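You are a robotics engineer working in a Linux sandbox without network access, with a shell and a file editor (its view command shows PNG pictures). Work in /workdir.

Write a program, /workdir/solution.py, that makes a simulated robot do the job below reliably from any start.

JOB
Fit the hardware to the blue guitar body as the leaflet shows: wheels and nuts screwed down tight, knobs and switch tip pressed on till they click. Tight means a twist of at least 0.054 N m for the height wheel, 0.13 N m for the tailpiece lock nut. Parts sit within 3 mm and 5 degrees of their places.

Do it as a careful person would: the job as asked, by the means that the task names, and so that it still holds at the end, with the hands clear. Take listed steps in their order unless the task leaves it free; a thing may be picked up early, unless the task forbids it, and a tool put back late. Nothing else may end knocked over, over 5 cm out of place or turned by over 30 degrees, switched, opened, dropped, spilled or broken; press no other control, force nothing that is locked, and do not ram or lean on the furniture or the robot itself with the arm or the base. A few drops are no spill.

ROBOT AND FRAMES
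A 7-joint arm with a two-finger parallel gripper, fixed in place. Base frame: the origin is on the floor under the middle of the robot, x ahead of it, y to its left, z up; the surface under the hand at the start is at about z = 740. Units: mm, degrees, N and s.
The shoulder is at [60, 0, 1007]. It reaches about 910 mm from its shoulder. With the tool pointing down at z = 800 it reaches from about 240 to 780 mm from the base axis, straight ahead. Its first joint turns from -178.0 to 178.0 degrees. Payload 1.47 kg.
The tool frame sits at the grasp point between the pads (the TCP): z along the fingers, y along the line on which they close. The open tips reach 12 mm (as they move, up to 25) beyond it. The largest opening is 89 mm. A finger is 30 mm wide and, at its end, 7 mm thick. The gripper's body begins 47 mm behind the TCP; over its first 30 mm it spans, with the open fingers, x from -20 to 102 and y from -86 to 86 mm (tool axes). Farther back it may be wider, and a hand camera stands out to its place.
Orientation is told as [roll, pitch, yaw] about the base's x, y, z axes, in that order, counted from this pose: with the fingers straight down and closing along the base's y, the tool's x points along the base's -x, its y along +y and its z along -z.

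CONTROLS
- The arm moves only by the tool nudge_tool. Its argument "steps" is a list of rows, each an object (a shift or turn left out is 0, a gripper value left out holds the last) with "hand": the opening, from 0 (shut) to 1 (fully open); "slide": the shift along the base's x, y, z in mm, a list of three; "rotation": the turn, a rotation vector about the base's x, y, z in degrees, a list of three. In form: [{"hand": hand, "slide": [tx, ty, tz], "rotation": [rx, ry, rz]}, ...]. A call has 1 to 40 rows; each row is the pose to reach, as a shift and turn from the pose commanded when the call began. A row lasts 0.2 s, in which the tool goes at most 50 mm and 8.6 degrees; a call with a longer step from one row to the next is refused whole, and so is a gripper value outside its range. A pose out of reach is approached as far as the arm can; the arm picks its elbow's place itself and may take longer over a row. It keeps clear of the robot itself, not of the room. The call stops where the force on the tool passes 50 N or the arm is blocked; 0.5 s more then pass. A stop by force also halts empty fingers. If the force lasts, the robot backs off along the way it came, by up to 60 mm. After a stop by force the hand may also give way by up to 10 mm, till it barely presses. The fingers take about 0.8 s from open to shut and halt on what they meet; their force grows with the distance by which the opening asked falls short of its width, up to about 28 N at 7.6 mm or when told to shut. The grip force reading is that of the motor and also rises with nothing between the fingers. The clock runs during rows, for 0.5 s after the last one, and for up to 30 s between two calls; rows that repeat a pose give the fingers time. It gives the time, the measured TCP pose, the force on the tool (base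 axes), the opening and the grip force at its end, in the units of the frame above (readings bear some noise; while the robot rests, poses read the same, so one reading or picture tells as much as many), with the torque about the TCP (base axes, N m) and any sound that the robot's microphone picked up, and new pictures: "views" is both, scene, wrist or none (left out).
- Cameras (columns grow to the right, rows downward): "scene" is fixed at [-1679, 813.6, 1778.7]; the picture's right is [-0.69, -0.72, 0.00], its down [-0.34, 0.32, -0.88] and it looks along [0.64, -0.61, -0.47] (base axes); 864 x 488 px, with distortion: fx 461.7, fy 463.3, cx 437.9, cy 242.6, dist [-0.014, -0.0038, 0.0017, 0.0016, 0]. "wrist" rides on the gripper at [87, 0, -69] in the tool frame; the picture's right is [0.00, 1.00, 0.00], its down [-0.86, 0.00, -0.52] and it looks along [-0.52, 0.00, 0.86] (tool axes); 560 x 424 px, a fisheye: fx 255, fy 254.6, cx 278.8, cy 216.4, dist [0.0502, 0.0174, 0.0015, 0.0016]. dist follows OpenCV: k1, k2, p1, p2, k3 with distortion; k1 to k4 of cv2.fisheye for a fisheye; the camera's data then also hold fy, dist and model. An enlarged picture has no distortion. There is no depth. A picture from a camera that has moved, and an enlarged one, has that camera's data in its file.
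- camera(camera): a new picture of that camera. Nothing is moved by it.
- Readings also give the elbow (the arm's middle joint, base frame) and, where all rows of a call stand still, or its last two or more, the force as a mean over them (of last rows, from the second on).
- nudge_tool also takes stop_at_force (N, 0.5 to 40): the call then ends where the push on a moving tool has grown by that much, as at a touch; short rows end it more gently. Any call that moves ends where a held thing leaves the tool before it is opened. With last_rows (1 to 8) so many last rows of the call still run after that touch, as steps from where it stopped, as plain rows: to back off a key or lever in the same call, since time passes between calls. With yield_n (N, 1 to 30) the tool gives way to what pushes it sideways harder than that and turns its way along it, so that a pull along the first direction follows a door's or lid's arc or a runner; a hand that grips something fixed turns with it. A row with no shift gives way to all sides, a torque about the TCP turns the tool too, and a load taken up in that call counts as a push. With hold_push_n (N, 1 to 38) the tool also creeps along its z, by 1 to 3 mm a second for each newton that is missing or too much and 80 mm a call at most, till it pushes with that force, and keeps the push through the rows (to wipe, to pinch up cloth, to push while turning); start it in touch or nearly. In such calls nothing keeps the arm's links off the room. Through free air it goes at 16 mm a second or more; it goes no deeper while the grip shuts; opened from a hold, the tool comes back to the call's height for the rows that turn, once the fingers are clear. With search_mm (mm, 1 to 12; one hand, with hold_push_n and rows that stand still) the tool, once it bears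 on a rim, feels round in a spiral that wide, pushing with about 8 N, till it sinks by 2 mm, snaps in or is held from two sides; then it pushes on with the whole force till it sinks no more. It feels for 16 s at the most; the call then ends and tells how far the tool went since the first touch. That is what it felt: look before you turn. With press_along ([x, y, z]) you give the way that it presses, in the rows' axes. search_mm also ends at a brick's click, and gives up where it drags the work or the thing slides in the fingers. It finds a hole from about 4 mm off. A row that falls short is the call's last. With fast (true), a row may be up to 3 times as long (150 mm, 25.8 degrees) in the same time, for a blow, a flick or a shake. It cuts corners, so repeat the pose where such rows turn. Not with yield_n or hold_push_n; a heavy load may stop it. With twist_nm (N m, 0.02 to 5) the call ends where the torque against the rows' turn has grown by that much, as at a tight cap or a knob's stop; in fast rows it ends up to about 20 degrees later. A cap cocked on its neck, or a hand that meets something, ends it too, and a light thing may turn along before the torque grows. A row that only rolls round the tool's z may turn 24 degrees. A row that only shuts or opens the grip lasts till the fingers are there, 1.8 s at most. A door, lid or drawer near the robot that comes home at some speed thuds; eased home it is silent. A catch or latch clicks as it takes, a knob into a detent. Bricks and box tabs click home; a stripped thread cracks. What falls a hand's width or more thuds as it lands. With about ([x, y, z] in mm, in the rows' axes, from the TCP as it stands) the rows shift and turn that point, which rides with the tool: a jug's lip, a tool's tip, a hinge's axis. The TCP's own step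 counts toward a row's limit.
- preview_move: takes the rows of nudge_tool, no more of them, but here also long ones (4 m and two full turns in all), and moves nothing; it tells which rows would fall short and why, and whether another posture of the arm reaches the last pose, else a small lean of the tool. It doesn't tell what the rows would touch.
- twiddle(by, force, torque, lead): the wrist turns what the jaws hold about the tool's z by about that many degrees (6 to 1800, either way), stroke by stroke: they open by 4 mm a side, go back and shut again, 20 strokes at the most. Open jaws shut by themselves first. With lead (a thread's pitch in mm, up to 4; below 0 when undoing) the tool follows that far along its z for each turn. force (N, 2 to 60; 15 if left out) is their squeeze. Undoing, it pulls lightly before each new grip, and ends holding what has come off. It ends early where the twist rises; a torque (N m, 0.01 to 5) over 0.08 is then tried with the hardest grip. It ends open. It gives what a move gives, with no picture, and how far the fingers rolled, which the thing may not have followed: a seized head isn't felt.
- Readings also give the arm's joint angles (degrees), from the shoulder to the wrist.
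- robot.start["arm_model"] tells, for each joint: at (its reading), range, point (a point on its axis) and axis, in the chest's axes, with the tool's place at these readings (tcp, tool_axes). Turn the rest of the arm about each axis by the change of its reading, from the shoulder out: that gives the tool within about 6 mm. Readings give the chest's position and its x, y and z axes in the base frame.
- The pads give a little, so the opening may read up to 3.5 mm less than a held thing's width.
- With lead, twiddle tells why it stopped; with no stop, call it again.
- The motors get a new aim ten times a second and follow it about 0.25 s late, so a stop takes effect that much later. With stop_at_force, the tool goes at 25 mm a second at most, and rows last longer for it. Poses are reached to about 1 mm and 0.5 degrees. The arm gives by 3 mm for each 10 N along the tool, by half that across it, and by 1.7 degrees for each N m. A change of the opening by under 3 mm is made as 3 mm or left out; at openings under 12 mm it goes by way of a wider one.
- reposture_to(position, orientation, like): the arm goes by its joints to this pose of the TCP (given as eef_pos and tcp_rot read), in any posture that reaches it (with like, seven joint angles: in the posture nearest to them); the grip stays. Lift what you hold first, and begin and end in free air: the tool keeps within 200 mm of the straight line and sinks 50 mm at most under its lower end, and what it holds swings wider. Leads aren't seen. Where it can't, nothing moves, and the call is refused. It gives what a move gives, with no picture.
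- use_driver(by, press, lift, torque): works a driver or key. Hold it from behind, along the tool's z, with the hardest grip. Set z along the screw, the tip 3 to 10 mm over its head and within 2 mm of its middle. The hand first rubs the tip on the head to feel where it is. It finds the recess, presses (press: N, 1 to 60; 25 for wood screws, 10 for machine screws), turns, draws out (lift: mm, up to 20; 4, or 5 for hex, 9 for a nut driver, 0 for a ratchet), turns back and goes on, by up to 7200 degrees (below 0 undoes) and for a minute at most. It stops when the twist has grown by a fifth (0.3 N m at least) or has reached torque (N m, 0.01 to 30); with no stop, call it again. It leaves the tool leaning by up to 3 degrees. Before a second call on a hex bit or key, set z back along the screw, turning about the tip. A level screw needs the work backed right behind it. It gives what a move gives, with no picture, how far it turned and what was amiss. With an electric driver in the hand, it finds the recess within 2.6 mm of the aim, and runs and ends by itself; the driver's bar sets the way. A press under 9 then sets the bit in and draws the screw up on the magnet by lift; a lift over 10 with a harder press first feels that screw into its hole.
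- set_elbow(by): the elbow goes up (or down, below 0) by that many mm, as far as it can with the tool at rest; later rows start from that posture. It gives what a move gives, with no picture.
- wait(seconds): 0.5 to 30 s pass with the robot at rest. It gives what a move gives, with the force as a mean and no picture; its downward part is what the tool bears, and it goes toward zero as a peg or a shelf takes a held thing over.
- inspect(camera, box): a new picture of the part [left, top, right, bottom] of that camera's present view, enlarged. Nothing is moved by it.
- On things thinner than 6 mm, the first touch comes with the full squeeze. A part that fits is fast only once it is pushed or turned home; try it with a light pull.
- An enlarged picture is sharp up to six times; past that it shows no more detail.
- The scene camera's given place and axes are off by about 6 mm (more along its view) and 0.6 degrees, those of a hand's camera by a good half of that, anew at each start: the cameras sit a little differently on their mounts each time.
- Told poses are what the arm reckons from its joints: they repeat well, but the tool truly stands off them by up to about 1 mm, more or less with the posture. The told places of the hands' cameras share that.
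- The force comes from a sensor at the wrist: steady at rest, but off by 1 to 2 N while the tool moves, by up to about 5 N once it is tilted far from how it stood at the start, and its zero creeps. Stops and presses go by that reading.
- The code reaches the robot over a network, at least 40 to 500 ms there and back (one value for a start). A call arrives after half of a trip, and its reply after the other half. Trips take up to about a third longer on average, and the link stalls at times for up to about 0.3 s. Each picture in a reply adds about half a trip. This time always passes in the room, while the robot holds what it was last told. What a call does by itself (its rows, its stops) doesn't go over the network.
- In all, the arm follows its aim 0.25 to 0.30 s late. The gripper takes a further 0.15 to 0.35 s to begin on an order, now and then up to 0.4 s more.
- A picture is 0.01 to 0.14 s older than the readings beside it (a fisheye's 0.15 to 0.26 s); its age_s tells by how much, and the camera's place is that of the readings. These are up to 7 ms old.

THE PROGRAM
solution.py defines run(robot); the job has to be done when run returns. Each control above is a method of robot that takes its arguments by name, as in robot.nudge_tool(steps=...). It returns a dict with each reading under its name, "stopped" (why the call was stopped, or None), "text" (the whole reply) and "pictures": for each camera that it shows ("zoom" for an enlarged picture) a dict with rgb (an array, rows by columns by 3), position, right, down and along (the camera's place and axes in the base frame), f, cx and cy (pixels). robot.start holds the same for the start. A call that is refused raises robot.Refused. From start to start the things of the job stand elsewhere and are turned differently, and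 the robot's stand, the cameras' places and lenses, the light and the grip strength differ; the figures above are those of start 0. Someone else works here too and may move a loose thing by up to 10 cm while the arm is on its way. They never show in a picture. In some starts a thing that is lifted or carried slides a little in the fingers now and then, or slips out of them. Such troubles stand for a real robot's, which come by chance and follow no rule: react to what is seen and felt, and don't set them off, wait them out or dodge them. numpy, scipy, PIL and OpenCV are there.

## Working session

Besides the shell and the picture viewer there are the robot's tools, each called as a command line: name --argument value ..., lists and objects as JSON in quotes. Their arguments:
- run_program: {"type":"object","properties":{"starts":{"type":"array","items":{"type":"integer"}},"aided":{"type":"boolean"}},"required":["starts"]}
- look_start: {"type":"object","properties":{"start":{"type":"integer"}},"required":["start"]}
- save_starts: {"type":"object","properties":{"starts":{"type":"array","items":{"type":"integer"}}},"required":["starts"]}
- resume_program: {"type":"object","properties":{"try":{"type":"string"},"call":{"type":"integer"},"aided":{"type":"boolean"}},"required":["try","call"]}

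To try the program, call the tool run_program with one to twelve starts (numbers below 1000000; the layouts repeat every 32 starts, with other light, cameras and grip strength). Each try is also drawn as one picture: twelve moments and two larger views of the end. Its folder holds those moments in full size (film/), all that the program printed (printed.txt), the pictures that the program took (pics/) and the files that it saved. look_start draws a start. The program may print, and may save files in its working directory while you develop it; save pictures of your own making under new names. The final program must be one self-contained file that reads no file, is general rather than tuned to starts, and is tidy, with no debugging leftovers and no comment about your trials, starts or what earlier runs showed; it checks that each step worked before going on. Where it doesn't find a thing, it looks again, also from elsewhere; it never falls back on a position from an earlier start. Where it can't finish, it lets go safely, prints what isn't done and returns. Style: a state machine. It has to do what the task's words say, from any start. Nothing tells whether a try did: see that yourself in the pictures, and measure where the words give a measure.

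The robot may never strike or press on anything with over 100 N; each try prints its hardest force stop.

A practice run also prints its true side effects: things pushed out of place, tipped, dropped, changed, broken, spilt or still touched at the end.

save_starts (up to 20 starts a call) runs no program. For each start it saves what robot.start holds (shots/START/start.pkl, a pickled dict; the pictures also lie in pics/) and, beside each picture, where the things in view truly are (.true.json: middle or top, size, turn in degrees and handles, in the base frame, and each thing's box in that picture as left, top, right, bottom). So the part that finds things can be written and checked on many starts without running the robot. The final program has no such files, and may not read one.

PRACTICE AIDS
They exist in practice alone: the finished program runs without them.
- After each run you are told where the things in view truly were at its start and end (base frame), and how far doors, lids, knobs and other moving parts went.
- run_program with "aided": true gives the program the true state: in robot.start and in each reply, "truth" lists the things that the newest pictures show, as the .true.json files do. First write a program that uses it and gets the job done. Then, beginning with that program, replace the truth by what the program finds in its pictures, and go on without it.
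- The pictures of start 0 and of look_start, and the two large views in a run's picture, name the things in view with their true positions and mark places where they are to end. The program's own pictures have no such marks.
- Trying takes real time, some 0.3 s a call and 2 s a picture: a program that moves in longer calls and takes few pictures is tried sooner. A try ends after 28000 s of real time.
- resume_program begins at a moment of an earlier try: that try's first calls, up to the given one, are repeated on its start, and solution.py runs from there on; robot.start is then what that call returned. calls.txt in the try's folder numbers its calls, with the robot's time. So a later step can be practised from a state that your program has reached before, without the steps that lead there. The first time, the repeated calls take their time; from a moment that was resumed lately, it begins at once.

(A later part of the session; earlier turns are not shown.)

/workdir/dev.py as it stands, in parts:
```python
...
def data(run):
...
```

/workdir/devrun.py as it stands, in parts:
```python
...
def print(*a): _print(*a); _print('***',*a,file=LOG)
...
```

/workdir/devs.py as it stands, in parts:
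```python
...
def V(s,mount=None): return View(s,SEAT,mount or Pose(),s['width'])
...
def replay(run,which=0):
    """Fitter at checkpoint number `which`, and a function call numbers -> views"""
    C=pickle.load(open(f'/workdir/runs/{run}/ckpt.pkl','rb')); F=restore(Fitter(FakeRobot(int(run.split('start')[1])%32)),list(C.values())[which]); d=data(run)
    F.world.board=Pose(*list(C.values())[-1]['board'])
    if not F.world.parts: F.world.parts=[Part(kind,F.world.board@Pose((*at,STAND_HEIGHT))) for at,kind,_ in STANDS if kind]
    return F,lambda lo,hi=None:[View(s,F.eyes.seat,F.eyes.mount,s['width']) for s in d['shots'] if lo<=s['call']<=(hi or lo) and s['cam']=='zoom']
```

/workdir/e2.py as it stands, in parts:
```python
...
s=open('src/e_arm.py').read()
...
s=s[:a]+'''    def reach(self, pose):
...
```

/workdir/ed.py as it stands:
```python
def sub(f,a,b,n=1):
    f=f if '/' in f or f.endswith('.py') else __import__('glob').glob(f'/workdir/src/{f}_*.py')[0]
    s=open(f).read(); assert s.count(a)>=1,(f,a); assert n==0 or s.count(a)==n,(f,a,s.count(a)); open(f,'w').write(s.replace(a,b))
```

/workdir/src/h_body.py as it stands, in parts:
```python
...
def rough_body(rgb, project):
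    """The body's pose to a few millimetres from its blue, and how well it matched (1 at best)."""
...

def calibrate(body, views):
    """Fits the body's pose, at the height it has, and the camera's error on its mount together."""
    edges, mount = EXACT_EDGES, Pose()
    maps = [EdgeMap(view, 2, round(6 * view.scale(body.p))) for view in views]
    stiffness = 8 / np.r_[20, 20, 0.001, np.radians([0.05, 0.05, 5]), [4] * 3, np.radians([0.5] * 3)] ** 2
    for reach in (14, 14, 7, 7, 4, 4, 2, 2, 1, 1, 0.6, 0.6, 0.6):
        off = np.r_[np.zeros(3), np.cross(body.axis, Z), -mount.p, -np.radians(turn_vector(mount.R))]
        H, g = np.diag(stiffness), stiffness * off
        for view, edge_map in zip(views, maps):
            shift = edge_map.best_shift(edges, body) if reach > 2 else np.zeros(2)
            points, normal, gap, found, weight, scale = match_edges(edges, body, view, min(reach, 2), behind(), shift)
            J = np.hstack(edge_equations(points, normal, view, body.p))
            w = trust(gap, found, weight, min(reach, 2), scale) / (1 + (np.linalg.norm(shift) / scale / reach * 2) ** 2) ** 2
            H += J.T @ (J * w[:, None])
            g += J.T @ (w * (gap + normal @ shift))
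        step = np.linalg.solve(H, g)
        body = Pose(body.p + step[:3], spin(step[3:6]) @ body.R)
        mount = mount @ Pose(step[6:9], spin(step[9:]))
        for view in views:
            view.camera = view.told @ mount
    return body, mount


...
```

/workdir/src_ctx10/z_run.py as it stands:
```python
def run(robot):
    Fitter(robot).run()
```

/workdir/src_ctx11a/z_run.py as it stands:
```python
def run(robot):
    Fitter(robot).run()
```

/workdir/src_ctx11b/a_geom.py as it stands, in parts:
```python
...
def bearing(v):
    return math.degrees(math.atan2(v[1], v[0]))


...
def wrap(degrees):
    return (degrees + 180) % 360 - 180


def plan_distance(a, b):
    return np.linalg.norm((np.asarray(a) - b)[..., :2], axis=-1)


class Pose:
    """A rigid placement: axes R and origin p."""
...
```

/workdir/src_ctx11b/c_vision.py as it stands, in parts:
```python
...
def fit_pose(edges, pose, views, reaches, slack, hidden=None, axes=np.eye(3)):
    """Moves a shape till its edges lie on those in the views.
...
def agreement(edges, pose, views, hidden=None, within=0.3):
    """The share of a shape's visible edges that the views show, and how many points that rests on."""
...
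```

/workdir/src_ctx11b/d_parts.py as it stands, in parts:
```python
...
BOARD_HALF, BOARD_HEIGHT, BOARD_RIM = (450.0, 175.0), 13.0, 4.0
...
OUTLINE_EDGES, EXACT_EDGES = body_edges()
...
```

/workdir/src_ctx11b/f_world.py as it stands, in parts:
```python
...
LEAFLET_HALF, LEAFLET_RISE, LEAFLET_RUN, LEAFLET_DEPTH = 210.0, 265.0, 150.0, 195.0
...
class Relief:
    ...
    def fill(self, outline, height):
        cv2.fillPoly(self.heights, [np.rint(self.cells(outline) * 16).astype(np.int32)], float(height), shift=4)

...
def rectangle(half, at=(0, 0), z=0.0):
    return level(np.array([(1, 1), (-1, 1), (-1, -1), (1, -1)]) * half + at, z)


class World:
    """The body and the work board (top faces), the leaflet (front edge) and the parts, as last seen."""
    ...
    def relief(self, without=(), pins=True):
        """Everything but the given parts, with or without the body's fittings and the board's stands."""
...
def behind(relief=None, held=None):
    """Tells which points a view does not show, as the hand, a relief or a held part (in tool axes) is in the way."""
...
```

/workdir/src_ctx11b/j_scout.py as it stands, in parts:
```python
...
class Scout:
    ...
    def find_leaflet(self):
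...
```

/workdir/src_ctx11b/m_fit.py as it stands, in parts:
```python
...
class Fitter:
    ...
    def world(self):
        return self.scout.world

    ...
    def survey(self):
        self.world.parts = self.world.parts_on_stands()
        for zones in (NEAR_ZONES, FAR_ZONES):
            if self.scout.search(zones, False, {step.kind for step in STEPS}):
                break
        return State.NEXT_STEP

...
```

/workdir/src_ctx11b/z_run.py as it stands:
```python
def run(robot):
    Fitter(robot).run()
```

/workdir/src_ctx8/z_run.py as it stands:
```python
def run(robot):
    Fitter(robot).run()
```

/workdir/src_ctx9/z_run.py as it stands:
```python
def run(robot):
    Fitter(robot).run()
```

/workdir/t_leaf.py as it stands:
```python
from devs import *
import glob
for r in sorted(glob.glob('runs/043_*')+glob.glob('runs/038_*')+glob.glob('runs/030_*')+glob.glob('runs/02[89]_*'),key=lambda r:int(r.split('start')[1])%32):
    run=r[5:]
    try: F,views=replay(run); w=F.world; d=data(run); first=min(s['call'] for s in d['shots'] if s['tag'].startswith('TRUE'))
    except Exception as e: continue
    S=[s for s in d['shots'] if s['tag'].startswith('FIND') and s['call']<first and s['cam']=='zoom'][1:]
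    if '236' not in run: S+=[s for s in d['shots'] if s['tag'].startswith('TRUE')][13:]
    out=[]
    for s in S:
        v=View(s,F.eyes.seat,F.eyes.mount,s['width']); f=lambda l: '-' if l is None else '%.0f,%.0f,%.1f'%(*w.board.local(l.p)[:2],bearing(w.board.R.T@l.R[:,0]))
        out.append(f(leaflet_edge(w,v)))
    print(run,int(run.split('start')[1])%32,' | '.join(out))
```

View /tmp/o.png

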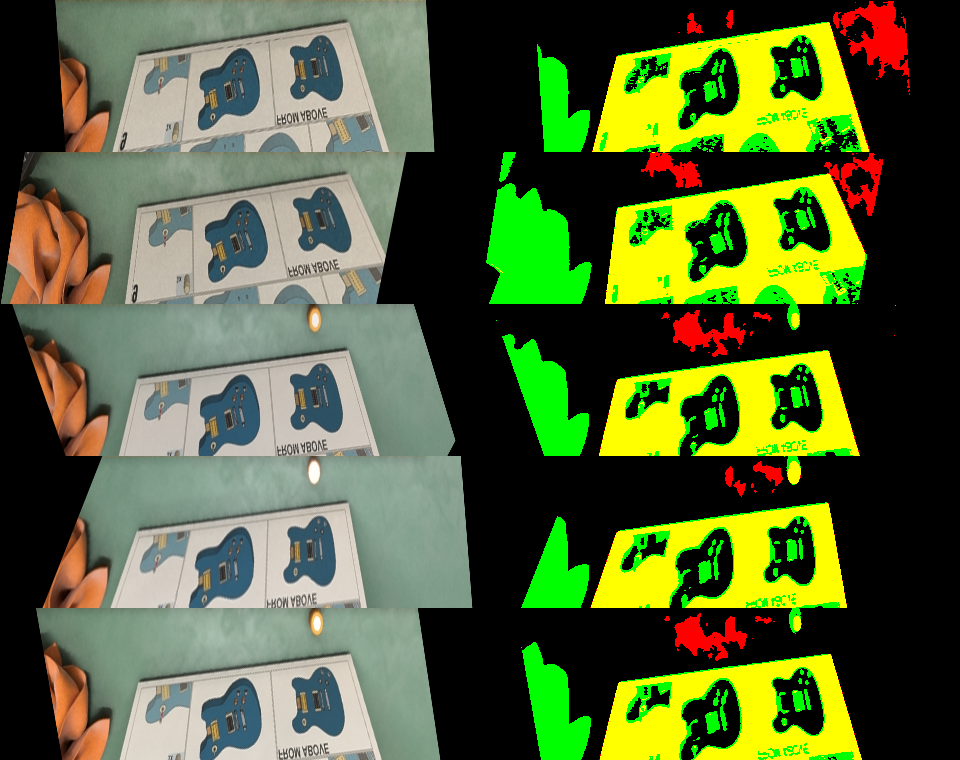

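```bash
cd /workdir && cat > e7.py <<'E'
from ed import sub
sub('h','(cv2.MORPH_OPEN, (5, 21))','(cv2.MORPH_OPEN, (3, 7))')
sub('h','''    if best.sum() < 100 or abs(np.ptp(front[best, 0]) - 2 * LEAFLET_HALF) > 30:
        return None
    slope, offset = np.polyfit(*front[best].T, 1)
    middle = (front[best, 0].min() + front[best, 0].max()) / 2
''','''    front = max(np.split(front[best], np.flatnonzero(np.diff(front[best, 0]) > 90) + 1), key=len)
    if len(front) < 100 or abs(np.ptp(front[:, 0]) - 2 * LEAFLET_HALF) > 40:
        return None
    slope, offset = np.polyfit(*front.T, 1)
    middle = (front[0, 0] + front[-1, 0]) / 2
''')
E
./py e7.py; export OMP_NUM_THREADS=1 OPENBLAS_NUM_THREADS=1; ./py t_leaf.py | cut -c1-90 | paste - - | column -t -s$'\t'
cat > t_cal.py <<'E'
from devs import *
import glob
src=open('src/h_body.py').read()
G=dict(globals()); exec(src.replace('(14, 14, 7, 7, 4, 4, 2, 2, 1, 1, 0.6, 0.6, 0.6)','(14, 14, 14, 7, 7, 7, 7, 4, 4, 4, 4, 2, 2, 2, 1, 1, 0.6, 0.6, 0.6)'),G); new=G['calibrate']
for r in sorted(glob.glob('runs/043_*')+glob.glob('runs/038_*')):
    run=r[5:]; F,views=replay(run); w=F.world; d=data(run)
    v=V([s for s in d['shots'] if s['tag'].startswith('FIND') and s['cam']=='zoom'][0])
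    b,m=rough_body(v.rgb,v.project); b2=fit_pose(OUTLINE_EDGES,b,[v],(10,10,6,6,3,3),(20,20,1,.05,.05,5),behind())
    b3=fit_pose(OUTLINE_EDGES,b,[v],(10,10,10,10,6,6,6,3,3),(20,20,1,.05,.05,5),behind())
    vs=[V(s) for s in d['shots'] if s['tag'].startswith('TRUE')][1:13]; out=[]
    for f in (calibrate,new):
        for v in vs: v.camera=v.told
        body,mount=f(Pose([*b2.p[:2],w.body.p[2]],b2.R),vs); out.append((body,mount,agreement(EXACT_EDGES,body,vs,behind())[0]))
    (b0,m0,a0),(b1,m1,a1)=out
    print(run,'rough off %.1f %.1f'%(plan_distance(b2.p,b1.p),wrap(bearing(b2.R[:,0])-bearing(b1.R[:,0]))),'longer %.1f %.1f'%(plan_distance(b3.p,b1.p),wrap(bearing(b3.R[:,0])-bearing(b1.R[:,0]))),'match %.2f %.2f'%(a0,a1),m1.p,'diff',m1.p-m0.p)
E
./py t_cal.py
```

```text
038_start192 rough off 3.6 -0.1 longer 3.6 -0.1 match 0.66 0.66 [-0.44 -0.29 -0.36] diff [-0. -0. -0.]
038_start193 rough off 6.3 -1.0 longer 6.3 -1.1 match 0.69 0.69 [-0.07 -2.74  7.71] diff [-0.   -0.01  0.01]
038_start195 rough off 1.0 -0.1 longer 1.1 -0.1 match 0.68 0.68 [-0.44 -0.6  -3.87] diff [-0.  0. -0.]
038_start196 rough off 2.2 -0.1 longer 2.1 -0.0 match 0.71 0.71 [-0.88 -0.36 -3.44] diff [ 0. -0. -0.]
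038_start197 rough off 4.7 0.2 longer 4.7 0.2 match 0.73 0.73 [-2.98  0.82 -3.95] diff [-0.  0. -0.]
038_start198 rough off 3.5 0.3 longer 3.5 0.3 match 0.70 0.70 [-3.02  1.26 -7.64] diff [ 0.    0.01 -0.01]
038_start199 rough off 2.0 0.3 longer 2.0 0.3 match 0.68 0.68 [-0.63  0.26 -1.64] diff [-0. -0. -0.]
038_start200 rough off 5.4 0.1 longer 5.5 0.1 match 0.68 0.68 [-1.4  -1.21 -6.05] diff [ 0.    0.02 -0.02]
038_start201 rough off 6.3 0.1 longer 6.5 0.0 match 0.66 0.66 [ 2.88 -0.   -7.69] diff [ 0.    0.01 -0.01]
038_start204 rough off 2.6 0.1 longer 2.6 0.1 match 0.68 0.68 [ 0.48  0.24 -0.58] diff [ 0. -0. -0.]
038_start205 rough off 2.2 0.1 longer 2.2 0.1 match 0.73 0.73 [1.23 0.8  0.85] diff [0. 0. 0.]
038_start206 rough off 2.6 0.6 longer 2.6 0.6 match 0.72 0.72 [-1.23  2.11 -2.46] diff [-0.  0. -0.]
043_start16 rough off 1.4 -0.4 longer 1.4 -0.4 match 0.67 0.67 [-1.18 -0.4   1.2 ] diff [ 0. -0.  0.]
043_start17 rough off 2.5 0.2 longer 2.4 0.4 match 0.71 0.71 [-1.34 -0.45  3.51] diff [-0. -0.  0.]
043_start18 rough off 0.9 0.2 longer 0.9 0.2 match 0.66 0.66 [ 1.38 -0.95 -0.18] diff [ 0.  0. -0.]
043_start19 rough off 2.8 0.1 longer 2.8 0.1 match 0.69 0.69 [0.96 2.08 3.97] diff [ 0. -0.  0.]
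043_start20 rough off 0.4 0.0 longer 0.4 0.0 match 0.66 0.66 [-1.38  0.1   1.84] diff [ 0. -0.  0.]
043_start21 rough off 3.7 0.1 longer 3.7 0.1 match 0.70 0.70 [-3.03 -0.46 -0.32] diff [ 0. -0.  0.]
043_start226 rough off 4.0 1.0 longer 4.1 1.2 match 0.67 0.68 [ 3.1  -0.96 10.4 ] diff [-0.13 -0.11  0.09]
043_start230 rough off 5.1 1.0 longer 5.1 1.0 match 0.62 0.65 [-0.67 -2.52 -8.44] diff [-0.13 -0.06 -0.23]
043_start233 rough off 5.4 0.1 longer 5.4 0.1 match 0.68 0.68 [ 3.37  4.32 -4.13] diff [-0.  0. -0.]
043_start234 rough off 5.6 0.0 longer 5.6 0.0 match 0.68 0.68 [ 1.55  2.43 -4.31] diff [ 0.  0. -0.]
043_start236 rough off 4.3 1.4 longer 4.3 1.4 match 0.55 0.70 [-0.36 -3.54 -8.65] diff [-0.71 -0.64 -0.66]
043_start238 rough off 6.6 -0.3 longer 6.6 -0.3 match 0.68 0.68 [0.9  4.84 1.99] diff [-0.  0. -0.]bash: column: command not found
```

```bash
cd /workdir && sed -i 's/for reach in (14, 14, 7, 7, 4, 4, 2, 2, 1, 1, 0.6, 0.6, 0.6):/for reach in np.repeat((14, 7, 4, 2, 1, 0.6), (4, 5, 5, 4, 3, 3)):/' src/h_body.py && export OMP_NUM_THREADS=1 OPENBLAS_NUM_THREADS=1; ./py t_leaf.py | cut -c1-80 | paste - - ; sed -i "s/glob.glob('runs\/043_\*')+glob.glob('runs\/038_\*')/glob.glob('runs\/043_start2[23]*')/" t_cal.py; ./py t_cal.py
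```

```text
038_start192 0 92,239,1.6 | 92,239,1.6	030_start160 0 94,241,1.6 | 94,241,1.5
029_start128 0 95,238,1.5 | 95,237,1.5	038_start193 1 95,239,-0.8 | 97,239,-0.8
030_start161 1 95,239,-0.7 | 99,239,-0.7 | 95,239,-0.7 | 95,239,-0.7 | 99,239,-0	029_start129 1 95,240,-0.7 | 95,240,-0.7
043_start226 2 134,236,2.1 | 133,236,2.1	030_start162 2 133,237,2.1 | 133,237,2.1
038_start195 3 127,211,1.5 | 128,211,1.5 | 125,211,1.5 | 127,212,1.5 | 129,211,1	030_start163 3 125,211,1.6 | 125,211,1.6
029_start131 3 127,211,1.5 | 127,211,1.5	038_start196 4 68,224,-0.0 | 71,224,-0.2 | 68,224,-0.0 | 71,224,-0.1 | 65,224,-0
038_start197 5 55,241,-0.3 | 55,241,-0.3	030_start165 5 53,241,-0.3 | 54,241,-0.3
029_start133 5 56,241,-0.3 | 56,241,-0.3	043_start230 6 90,232,-2.1 | 89,232,-2.1
038_start198 6 89,233,-2.0 | 89,233,-2.0	030_start166 6 90,232,-2.0 | 89,232,-2.0
029_start134 6 89,231,-2.1 | 89,231,-2.1	038_start199 7 102,240,4.9 | 100,239,5.0
038_start200 8 84,217,-4.6 | 84,217,-4.6	029_start136 8 85,217,-4.5 | 87,217,-4.6 | 85,217,-4.5 | 87,217,-4.6 | 83,217,-4
043_start233 9 80,240,4.5 | 80,239,4.5	038_start201 9 86,239,4.5 | 82,238,4.4
030_start169 9 82,239,4.5 | 81,238,4.4	029_start137 9 85,240,4.5 | 83,240,4.5
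043_start234 10 85,229,-3.2 | 85,230,-3.2	030_start170 10 84,230,-3.2 | 86,229,-3.2
030_start171 11 48,236,0.8 | 47,235,0.8	029_start139 11 50,236,0.8 | 51,236,0.7
043_start236 12 140,241,1.8 | 141,241,1.8 | 139,242,1.8	038_start204 12 139,241,1.7 | 139,241,1.7
038_start205 13 58,199,-1.3 | 55,199,-1.3	030_start173 13 58,199,-1.3 | 57,200,-1.3
029_start141 13 58,200,-1.3 | 57,200,-1.3	043_start238 14 85,240,-3.8 | 86,240,-3.8
038_start206 14 87,242,-3.8 | 87,242,-3.8	030_start174 14 85,239,-3.9 | 86,239,-3.9 | 83,240,-3.9 | 84,239,-3.9
029_start142 14 88,239,-3.8 | 87,239,-3.9	030_start175 15 103,236,-0.2 | 103,236,-0.2
029_start143 15 104,236,-0.1 | 102,236,-0.1	043_start16 16 48,210,-0.2 | 48,210,0.0
043_start17 17 41,237,-6.5 | 41,237,-6.5	043_start18 18 93,229,-7.1 | 93,229,-7.1
043_start19 19 144,226,1.2 | 145,226,1.2	043_start20 20 50,237,3.5 | 50,237,3.5
043_start21 21 119,235,0.2 | 120,235,0.2	
043_start226 rough off 4.0 1.0 longer 4.1 1.2 match 0.68 0.68 [ 3.1  -0.96 10.4 ] diff [0. 0. 0.]
043_start230 rough off 5.1 1.0 longer 5.1 1.0 match 0.65 0.65 [-0.67 -2.53 -8.44] diff [0. 0. 0.]
043_start233 rough off 5.4 0.1 longer 5.4 0.1 match 0.68 0.68 [ 3.37  4.32 -4.13] diff [0. 0. 0.]
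043_start234 rough off 5.6 0.0 longer 5.6 0.0 match 0.68 0.68 [ 1.55  2.43 -4.31] diff [0. 0. 0.]
043_start236 rough off 4.3 1.4 longer 4.3 1.4 match 0.70 0.70 [-0.36 -3.54 -8.65] diff [0. 0. 0.]
043_start238 rough off 6.6 -0.3 longer 6.6 -0.3 match 0.68 0.68 [0.9  4.84 1.99] diff [0. 0. 0.]
```

```bash
cd /workdir && cat > e8.py <<'E'
from ed import sub
sub('f','''    """The body and the work board (top faces), the leaflet (front edge) and the parts, as last seen."""
''','''    """The body and the work board (top faces), the leaflet (front edge) and the parts, as last seen.

    Till the leaflet has been seen, it counts as filling the whole strip behind the board.
    """
''')
sub('f','''        self.leaflet = None
''','''        self.leaflet, self.leaflet_half = self.board @ Pose((0, BOARD_HALF[1] + 20, -BOARD_HEIGHT)), BOARD_HALF[0]
''')
sub('f','''        if self.leaflet is not None:
            for rise in np.arange(0, LEAFLET_RISE + 1, 5.0):
                front = max(rise - 5, 0) * LEAFLET_RUN / LEAFLET_RISE
                half = (LEAFLET_HALF + 3, (LEAFLET_DEPTH - front) / 2)
                relief.fill(self.leaflet @ rectangle(half, (0, front + half[1])), self.bench + rise)
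''','''        for rise in np.arange(0, LEAFLET_RISE + 1, 5.0):
            front = max(rise - 5, 0) * LEAFLET_RUN / LEAFLET_RISE
            half = (self.leaflet_half + 3, (LEAFLET_DEPTH - front) / 2)
            relief.fill(self.leaflet @ rectangle(half, (0, front + half[1])), self.bench + rise)
''')
sub('i','np.abs(along) > LEAFLET_HALF + 10','np.abs(along) > world.leaflet_half + 10')
sub('j','''        self.world = World(body)
        self.world.leaflet = self.find_leaflet()

    def true''','''        self.world = World(body)

    def true''')
sub('j','''        self.world.leaflet = world.leaflet
        self.world.leaflet = self.find_leaflet()
''','')
sub('j','''            if leaflet:
                return leaflet
        return world.board @ Pose((90, BOARD_HALF[1] + 25, -BOARD_HEIGHT))
''','''            if leaflet:
                world.leaflet, world.leaflet_half = leaflet, LEAFLET_HALF
                break
''')
sub('m','''    def survey(self):
''','''    def survey(self):
        self.scout.find_leaflet()
''')
E
./py e8.py; cat devck.py; grep -n "leaflet" t_mc.py t_plan.py | cut -c1-200
```

```text
def restore(F,c):
    K={k.name:k for ks in SHAPES for k in ks}
    w=World(Pose(*c['body'])); w.board=Pose(*c['board']); w.leaflet=Pose(*c['leaflet']); w.clutter=c['clutter']
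    for name,p,fitted in c['parts']:
        q=Part(K[name],Pose(*p)); q.fitted=fitted; w.parts.append(q)
    F.scout.world=w; F.placed={STEPS[i]:w.parts[j] for i,j in c['placed'].items()}
    for s,p in F.placed.items(): p.fast=bool(s.lead or s.clicks)
    F.eyes.seat=Pose(*c['seat']); F.eyes.mount=Pose(*c['mount']); F.eyes.grip_offset=c['goff']; F.arm.bias=c['bias']
    return F
t_mc.py:35:        if w.board.local(p.centre)[1]>-206 and w.board.local(p.centre)[1]<208 and all(np.linalg.norm(q.centre-p.centre)>k.radius+q.kind.radius+3 for q in w.parts) and w.leaflet.local(h)[:,1
t_plan.py:6:    lf=[t for t in L['things'] if 'leaflet' in t[0]]
t_plan.py:7:    w.leaflet=Pose([*lf[0][1][:2],740],turn(Z,lf[0][2]))@Pose([0,-96.5,0]) if lf else w.board@Pose((90,230,-13))
```

```bash
cd /workdir/src && ls -la && cat mk.sh && cat devck.py && cat devrun.py && cat p_full.py && cat z_run.py && wc -l *.py
```

```text
total 160
drwxr-xr-x  2 agent agent  4096 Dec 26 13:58 .
drwxr-xr-x 14 agent agent  4096 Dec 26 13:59 ..
-rw-r--r--  1 agent agent  2237 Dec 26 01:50 a_geom.py
-rw-r--r--  1 agent agent  4595 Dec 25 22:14 b_shape.py
-rw-r--r--  1 agent agent  9964 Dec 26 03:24 c_vision.py
-rw-r--r--  1 agent agent  8648 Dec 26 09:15 d_parts.py
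-rw-r--r--  1 agent agent 12917 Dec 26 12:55 e_arm.py
-rw-r--r--  1 agent agent  7204 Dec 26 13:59 f_world.py
-rw-r--r--  1 agent agent  4557 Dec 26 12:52 g_eyes.py
-rw-r--r--  1 agent agent  4542 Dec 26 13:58 h_body.py
-rw-r--r--  1 agent agent  9801 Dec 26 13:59 i_find.py
-rw-r--r--  1 agent agent 10066 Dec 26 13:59 j_scout.py
-rw-r--r--  1 agent agent 17811 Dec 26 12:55 k_plan.py
-rw-r--r--  1 agent agent 27271 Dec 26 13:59 m_fit.py
-rw-r--r--  1 agent agent    40 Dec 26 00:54 z_run.pycat: mk.sh: No such file or directory
```

```bash
cd /workdir && ls && cat mk.sh && cat devck.py && cat devrun.py && cat p_full.py && cat src/z_run.py && cat lg2
```

```text
base.py
cal1.py
cal2.py
cal3.py
cal4.py
cal5.py
cal6.py
dev.py
devck.py
devrun.py
devs.py
devv.py
e1.py
e2.py
e3.py
e4.py
e5.py
e6.py
e7.py
e8.py
ed.py
layouts.json
lg
lg2
mech.py
mk.sh
mount12.npy
p_close.py
p_collect.py
p_full.py
p_m0.py
p_m1.py
p_res.py
p_survey.py
pics
pr
py
runs
shots
solution.py
src
src_ctx10
src_ctx11a
src_ctx11b
src_ctx6
src_ctx7
src_ctx8
src_ctx9
st.py
start0
t_205.py
t_205b.py
t_236.py
t_az.py
t_blob.py
t_cal.py
t_chk.py
t_flip.py
t_flip2.py
t_hand.py
t_j.py
t_leaf.py
t_leaf2.py
t_list.py
t_mc.py
t_model.py
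t_ov.py
t_over.py
t_plan.py
t_rec.py
t_show.py
t_tip.py
t_why.py
t_x.py
t_zone.py
t_zone2.py
x1.npy
x3.pkl
x_205.py
x_flip.py
x_odd.py
x_ring.py
x_tangle.py
x_tight.py
x_wheel.py
#!/bin/bash
# usage: mk.sh [dev program]  -> solution.py   (no argument: the final program, '# DEV' lines stripped)
cd /workdir
python3 - "$@" <<'P'
import glob,sys,ast
dev=sys.argv[1:]
files=sorted(glob.glob('src/[a-y]_*.py'))+(['devrun.py']+dev if dev else ['src/z_run.py'])
text='\n\n\n'.join(open(f).read().strip('\n') for f in files)+'\n'
if not dev: text=''.join(l for l in text.splitlines(True) if not l.rstrip().endswith('# DEV'))
ast.parse(text); open('solution.py','w').write(text)
P
def restore(F,c):
    K={k.name:k for ks in SHAPES for k in ks}
    w=World(Pose(*c['body'])); w.board=Pose(*c['board']); w.leaflet=Pose(*c['leaflet']); w.clutter=c['clutter']
    for name,p,fitted in c['parts']:
        q=Part(K[name],Pose(*p)); q.fitted=fitted; w.parts.append(q)
    F.scout.world=w; F.placed={STEPS[i]:w.parts[j] for i,j in c['placed'].items()}
    for s,p in F.placed.items(): p.fast=bool(s.lead or s.clicks)
    F.eyes.seat=Pose(*c['seat']); F.eyes.mount=Pose(*c['mount']); F.eyes.grip_offset=c['goff']; F.arm.bias=c['bias']
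    return F
import pickle, resource, time, os
np.set_printoptions(precision=2,suppress=True,linewidth=200)
SHOTS=[]; TRUTH={}; TAG=['']
class Spy:
    """dev wrapper: records pictures and truth"""
    def __init__(s,robot): s.truth=[]; s.r=robot; s.start=robot.start; s.Refused=robot.Refused; s.n=0; s.last=robot.start; s.see(robot.start)
    def see(s,r):
        s.truth=r.get('truth') or getattr(s,'truth',[])
        for l in (r.get('text') or '').splitlines():
            if l.startswith('heard') or (l.startswith('stopped') and 'force on the tool changed' not in l and 'rose to' not in l): note('!!',s.n,l[:200])
        for t in r.get('truth') or []: TRUTH[(t['name'],tuple(t['centre']))]=t
        if 'eef_pos' in r: s.last=r
        for k,p in (r.get('pictures') or {}).items():
            if k!='scene': SHOTS.append(dict(p,rgb=None,tag=TAG[0],cam=k,call=s.n,eef=s.last['eef_pos'],rpy=s.last['tcp_rot'],width=s.last['gripper_width']))
        return r
    def __getattr__(s,name):
        def call(**kw):
            s.n+=1; r=s.see(getattr(s.r,name)(**kw))
            if 'eef_pos' in r and name not in('inspect','camera'):
                st=kw.get('steps'); a=dict(kw,steps=(len(st),st[0].get('hand'),np.round(st[-1]['slide'],1).tolist(),np.round(st[-1]['rotation'],1).tolist())) if st else kw
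                _print(s.n,r['time'],TAG[0],name,*a.values(),'->',r['eef_pos'],r['tcp_rot'],'F',r['contact_force'],'w',r['gripper_width'],'j',np.round(r['joint angles']).astype(int).tolist(),(r['stopped'] or '')[:60],file=TRACE)
            return r
        return call
def save(**kw): pickle.dump(dict(shots=SHOTS,truth=list(TRUTH.values()),**kw),open('data.pkl','wb'))
KINDS={'amber speed knob':AMBER_KNOB,'black speed knob':BLACK_KNOB,'black humbucker':BLACK_HUMBUCKER,'gold humbucker':GOLD_HUMBUCKER,'saddle bridge':BRIDGE,'tailpiece':TAILPIECE,'tailpiece lock nut':NUT,'switch tip':SWITCH_TIP,'height wheel':WHEEL,'tailpiece spacer':SPACER,'pickup ring':PICKUP_RING,'switch ring':SWITCH_RING}
OVER=[]; CKPT={}; LOG=open('log.txt','w',buffering=1); TRACE=open('trace.txt','w',buffering=1)
_print=print
def print(*a): _print(*a); _print('***',*a,file=LOG)
def note(*a,end='\n'):
    f=lambda v: f'{v:.2f}' if isinstance(v,(float,np.floating)) else str(v)
    _print(' ',' '.join(f(v) for v in a),end=end,file=LOG)
def truth_of(F,kind,near):
    c=[t for t in F.robot.truth if KINDS.get(t['name']) is kind]
    return min(c,key=lambda t:np.linalg.norm(t['centre']-near),default=None)
def log(F,state):
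    TAG[0]=state.name+' '+(F.step.kind.name if F.step else '')
    if state.name=='NEXT_STEP' or state.name=='SURVEY':
        w=F.world; P=lambda p:(p.p,p.R)
        CKPT[F.robot.n]=dict(state=state.name,body=P(w.body),board=P(w.board),leaflet=P(w.leaflet),clutter=w.clutter,parts=[(p.kind.name,P(p.pose),p.fitted) for p in w.parts],
            placed={STEPS.index(s):w.parts.index(p) for s,p in F.placed.items()},seat=P(F.eyes.seat),mount=P(F.eyes.mount),goff=F.eyes.grip_offset,bias=F.arm.bias,aim=P(F.arm.aim))
        pickle.dump(CKPT,open('ckpt.pkl','wb'))
    if state.name=='NEXT_STEP' and not F.placed:
        for p in F.world.parts[7:]: note('found',p.kind.name,F.world.board.local(p.centre).round(1),'T%.0f'%angle(p.pose.axis,Z))
    if state.name=='PLAN' and F.part.fresh:
        p=F.part; ts=[t for t in TRUTH.values() if KINDS.get(t['name']) is p.kind]; t=truth_of(F,p.kind,p.centre)
        note('plan',F.world.board.local(p.centre).round(1),'T%.0f'%angle(p.pose.axis,Z),*(['true',(t['centre']-p.centre).round(1),t['tilt']] if t and np.linalg.norm(t['centre']-p.centre)<40 else []))
    if state.name not in('PLAN','NEXT_STEP','INSERT','LOCATE'): _print(f"[{F.robot.n} {F.robot.last['time']:.0f}s] {TAG[0]}"+(f" rss {resource.getrusage(0).ru_maxrss>>10} cpu {time.process_time():.0f}" if state.name in('SURVEY','INSPECT','TRUE_CAMERA') or state.name=='PICK' and len(F.placed) in (0,8) else ''),file=LOG); save(over=OVER,mount=(F.eyes.mount.p,F.eyes.mount.R),seat=(F.eyes.seat.p,F.eyes.seat.R))
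def dev_yaw(F):
    if not F.robot.truth: return
    r=F.robot.camera(camera='wrist'); SHOTS.pop(); t=truth_of(F,F.part.kind,F.part.centre)
    note('yaw',t and (t['yaw'],t['foot_top_z'][0]),end='')
def dev_in_hand(F,view,expected,seen,share,axes):
    k=F.part.kind; f=fit_pose(k.edges,seen,[view],(1,1,.5,.5),(3,3,3,.3,5,.01 if k.round else 1),behind(),axes); c=expected@k.middle; t=truth_of(F,k,c)
    note('in hand',axes.T@(seen.p-expected.p),share,'free',axes.T@(f.p-expected.p),(axes.T@turn_vector(f.R@expected.R.T))[1],*(['true',(axes.T@(t['centre']-c)).round(1),t['tilt']] if t else []))
    OVER.append((len(SHOTS)-1,k.name,seen.p,seen.R))
def run(robot):
    note(os.getcwd()); robot=Spy(robot); F=Fitter(robot)
    try: F.run()
    finally: save(over=OVER,mount=(F.eyes.mount.p,F.eyes.mount.R),seat=(F.eyes.seat.p,F.eyes.seat.R))
def run(robot):
    Fitter(robot).run()
#!/bin/bash
# condensed log without repeated 'found' lines / switch ring
grep -v -e "^  found" -e PROFILE runs/$1/log.txt | cut -c1-170 | awk '/^\[/{printf "\n%s |", $0; next}{printf "%s |", $0}' | sed 's/the twist at the wrist rose to the torque asked for/TQ/g; s/; the commanded pose is now the measured one//g; s/ rss [0-9]* cpu [0-9]*//; s/before grasp/bg/; s/  */ /g' | cut -c1-${2:-600}
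```

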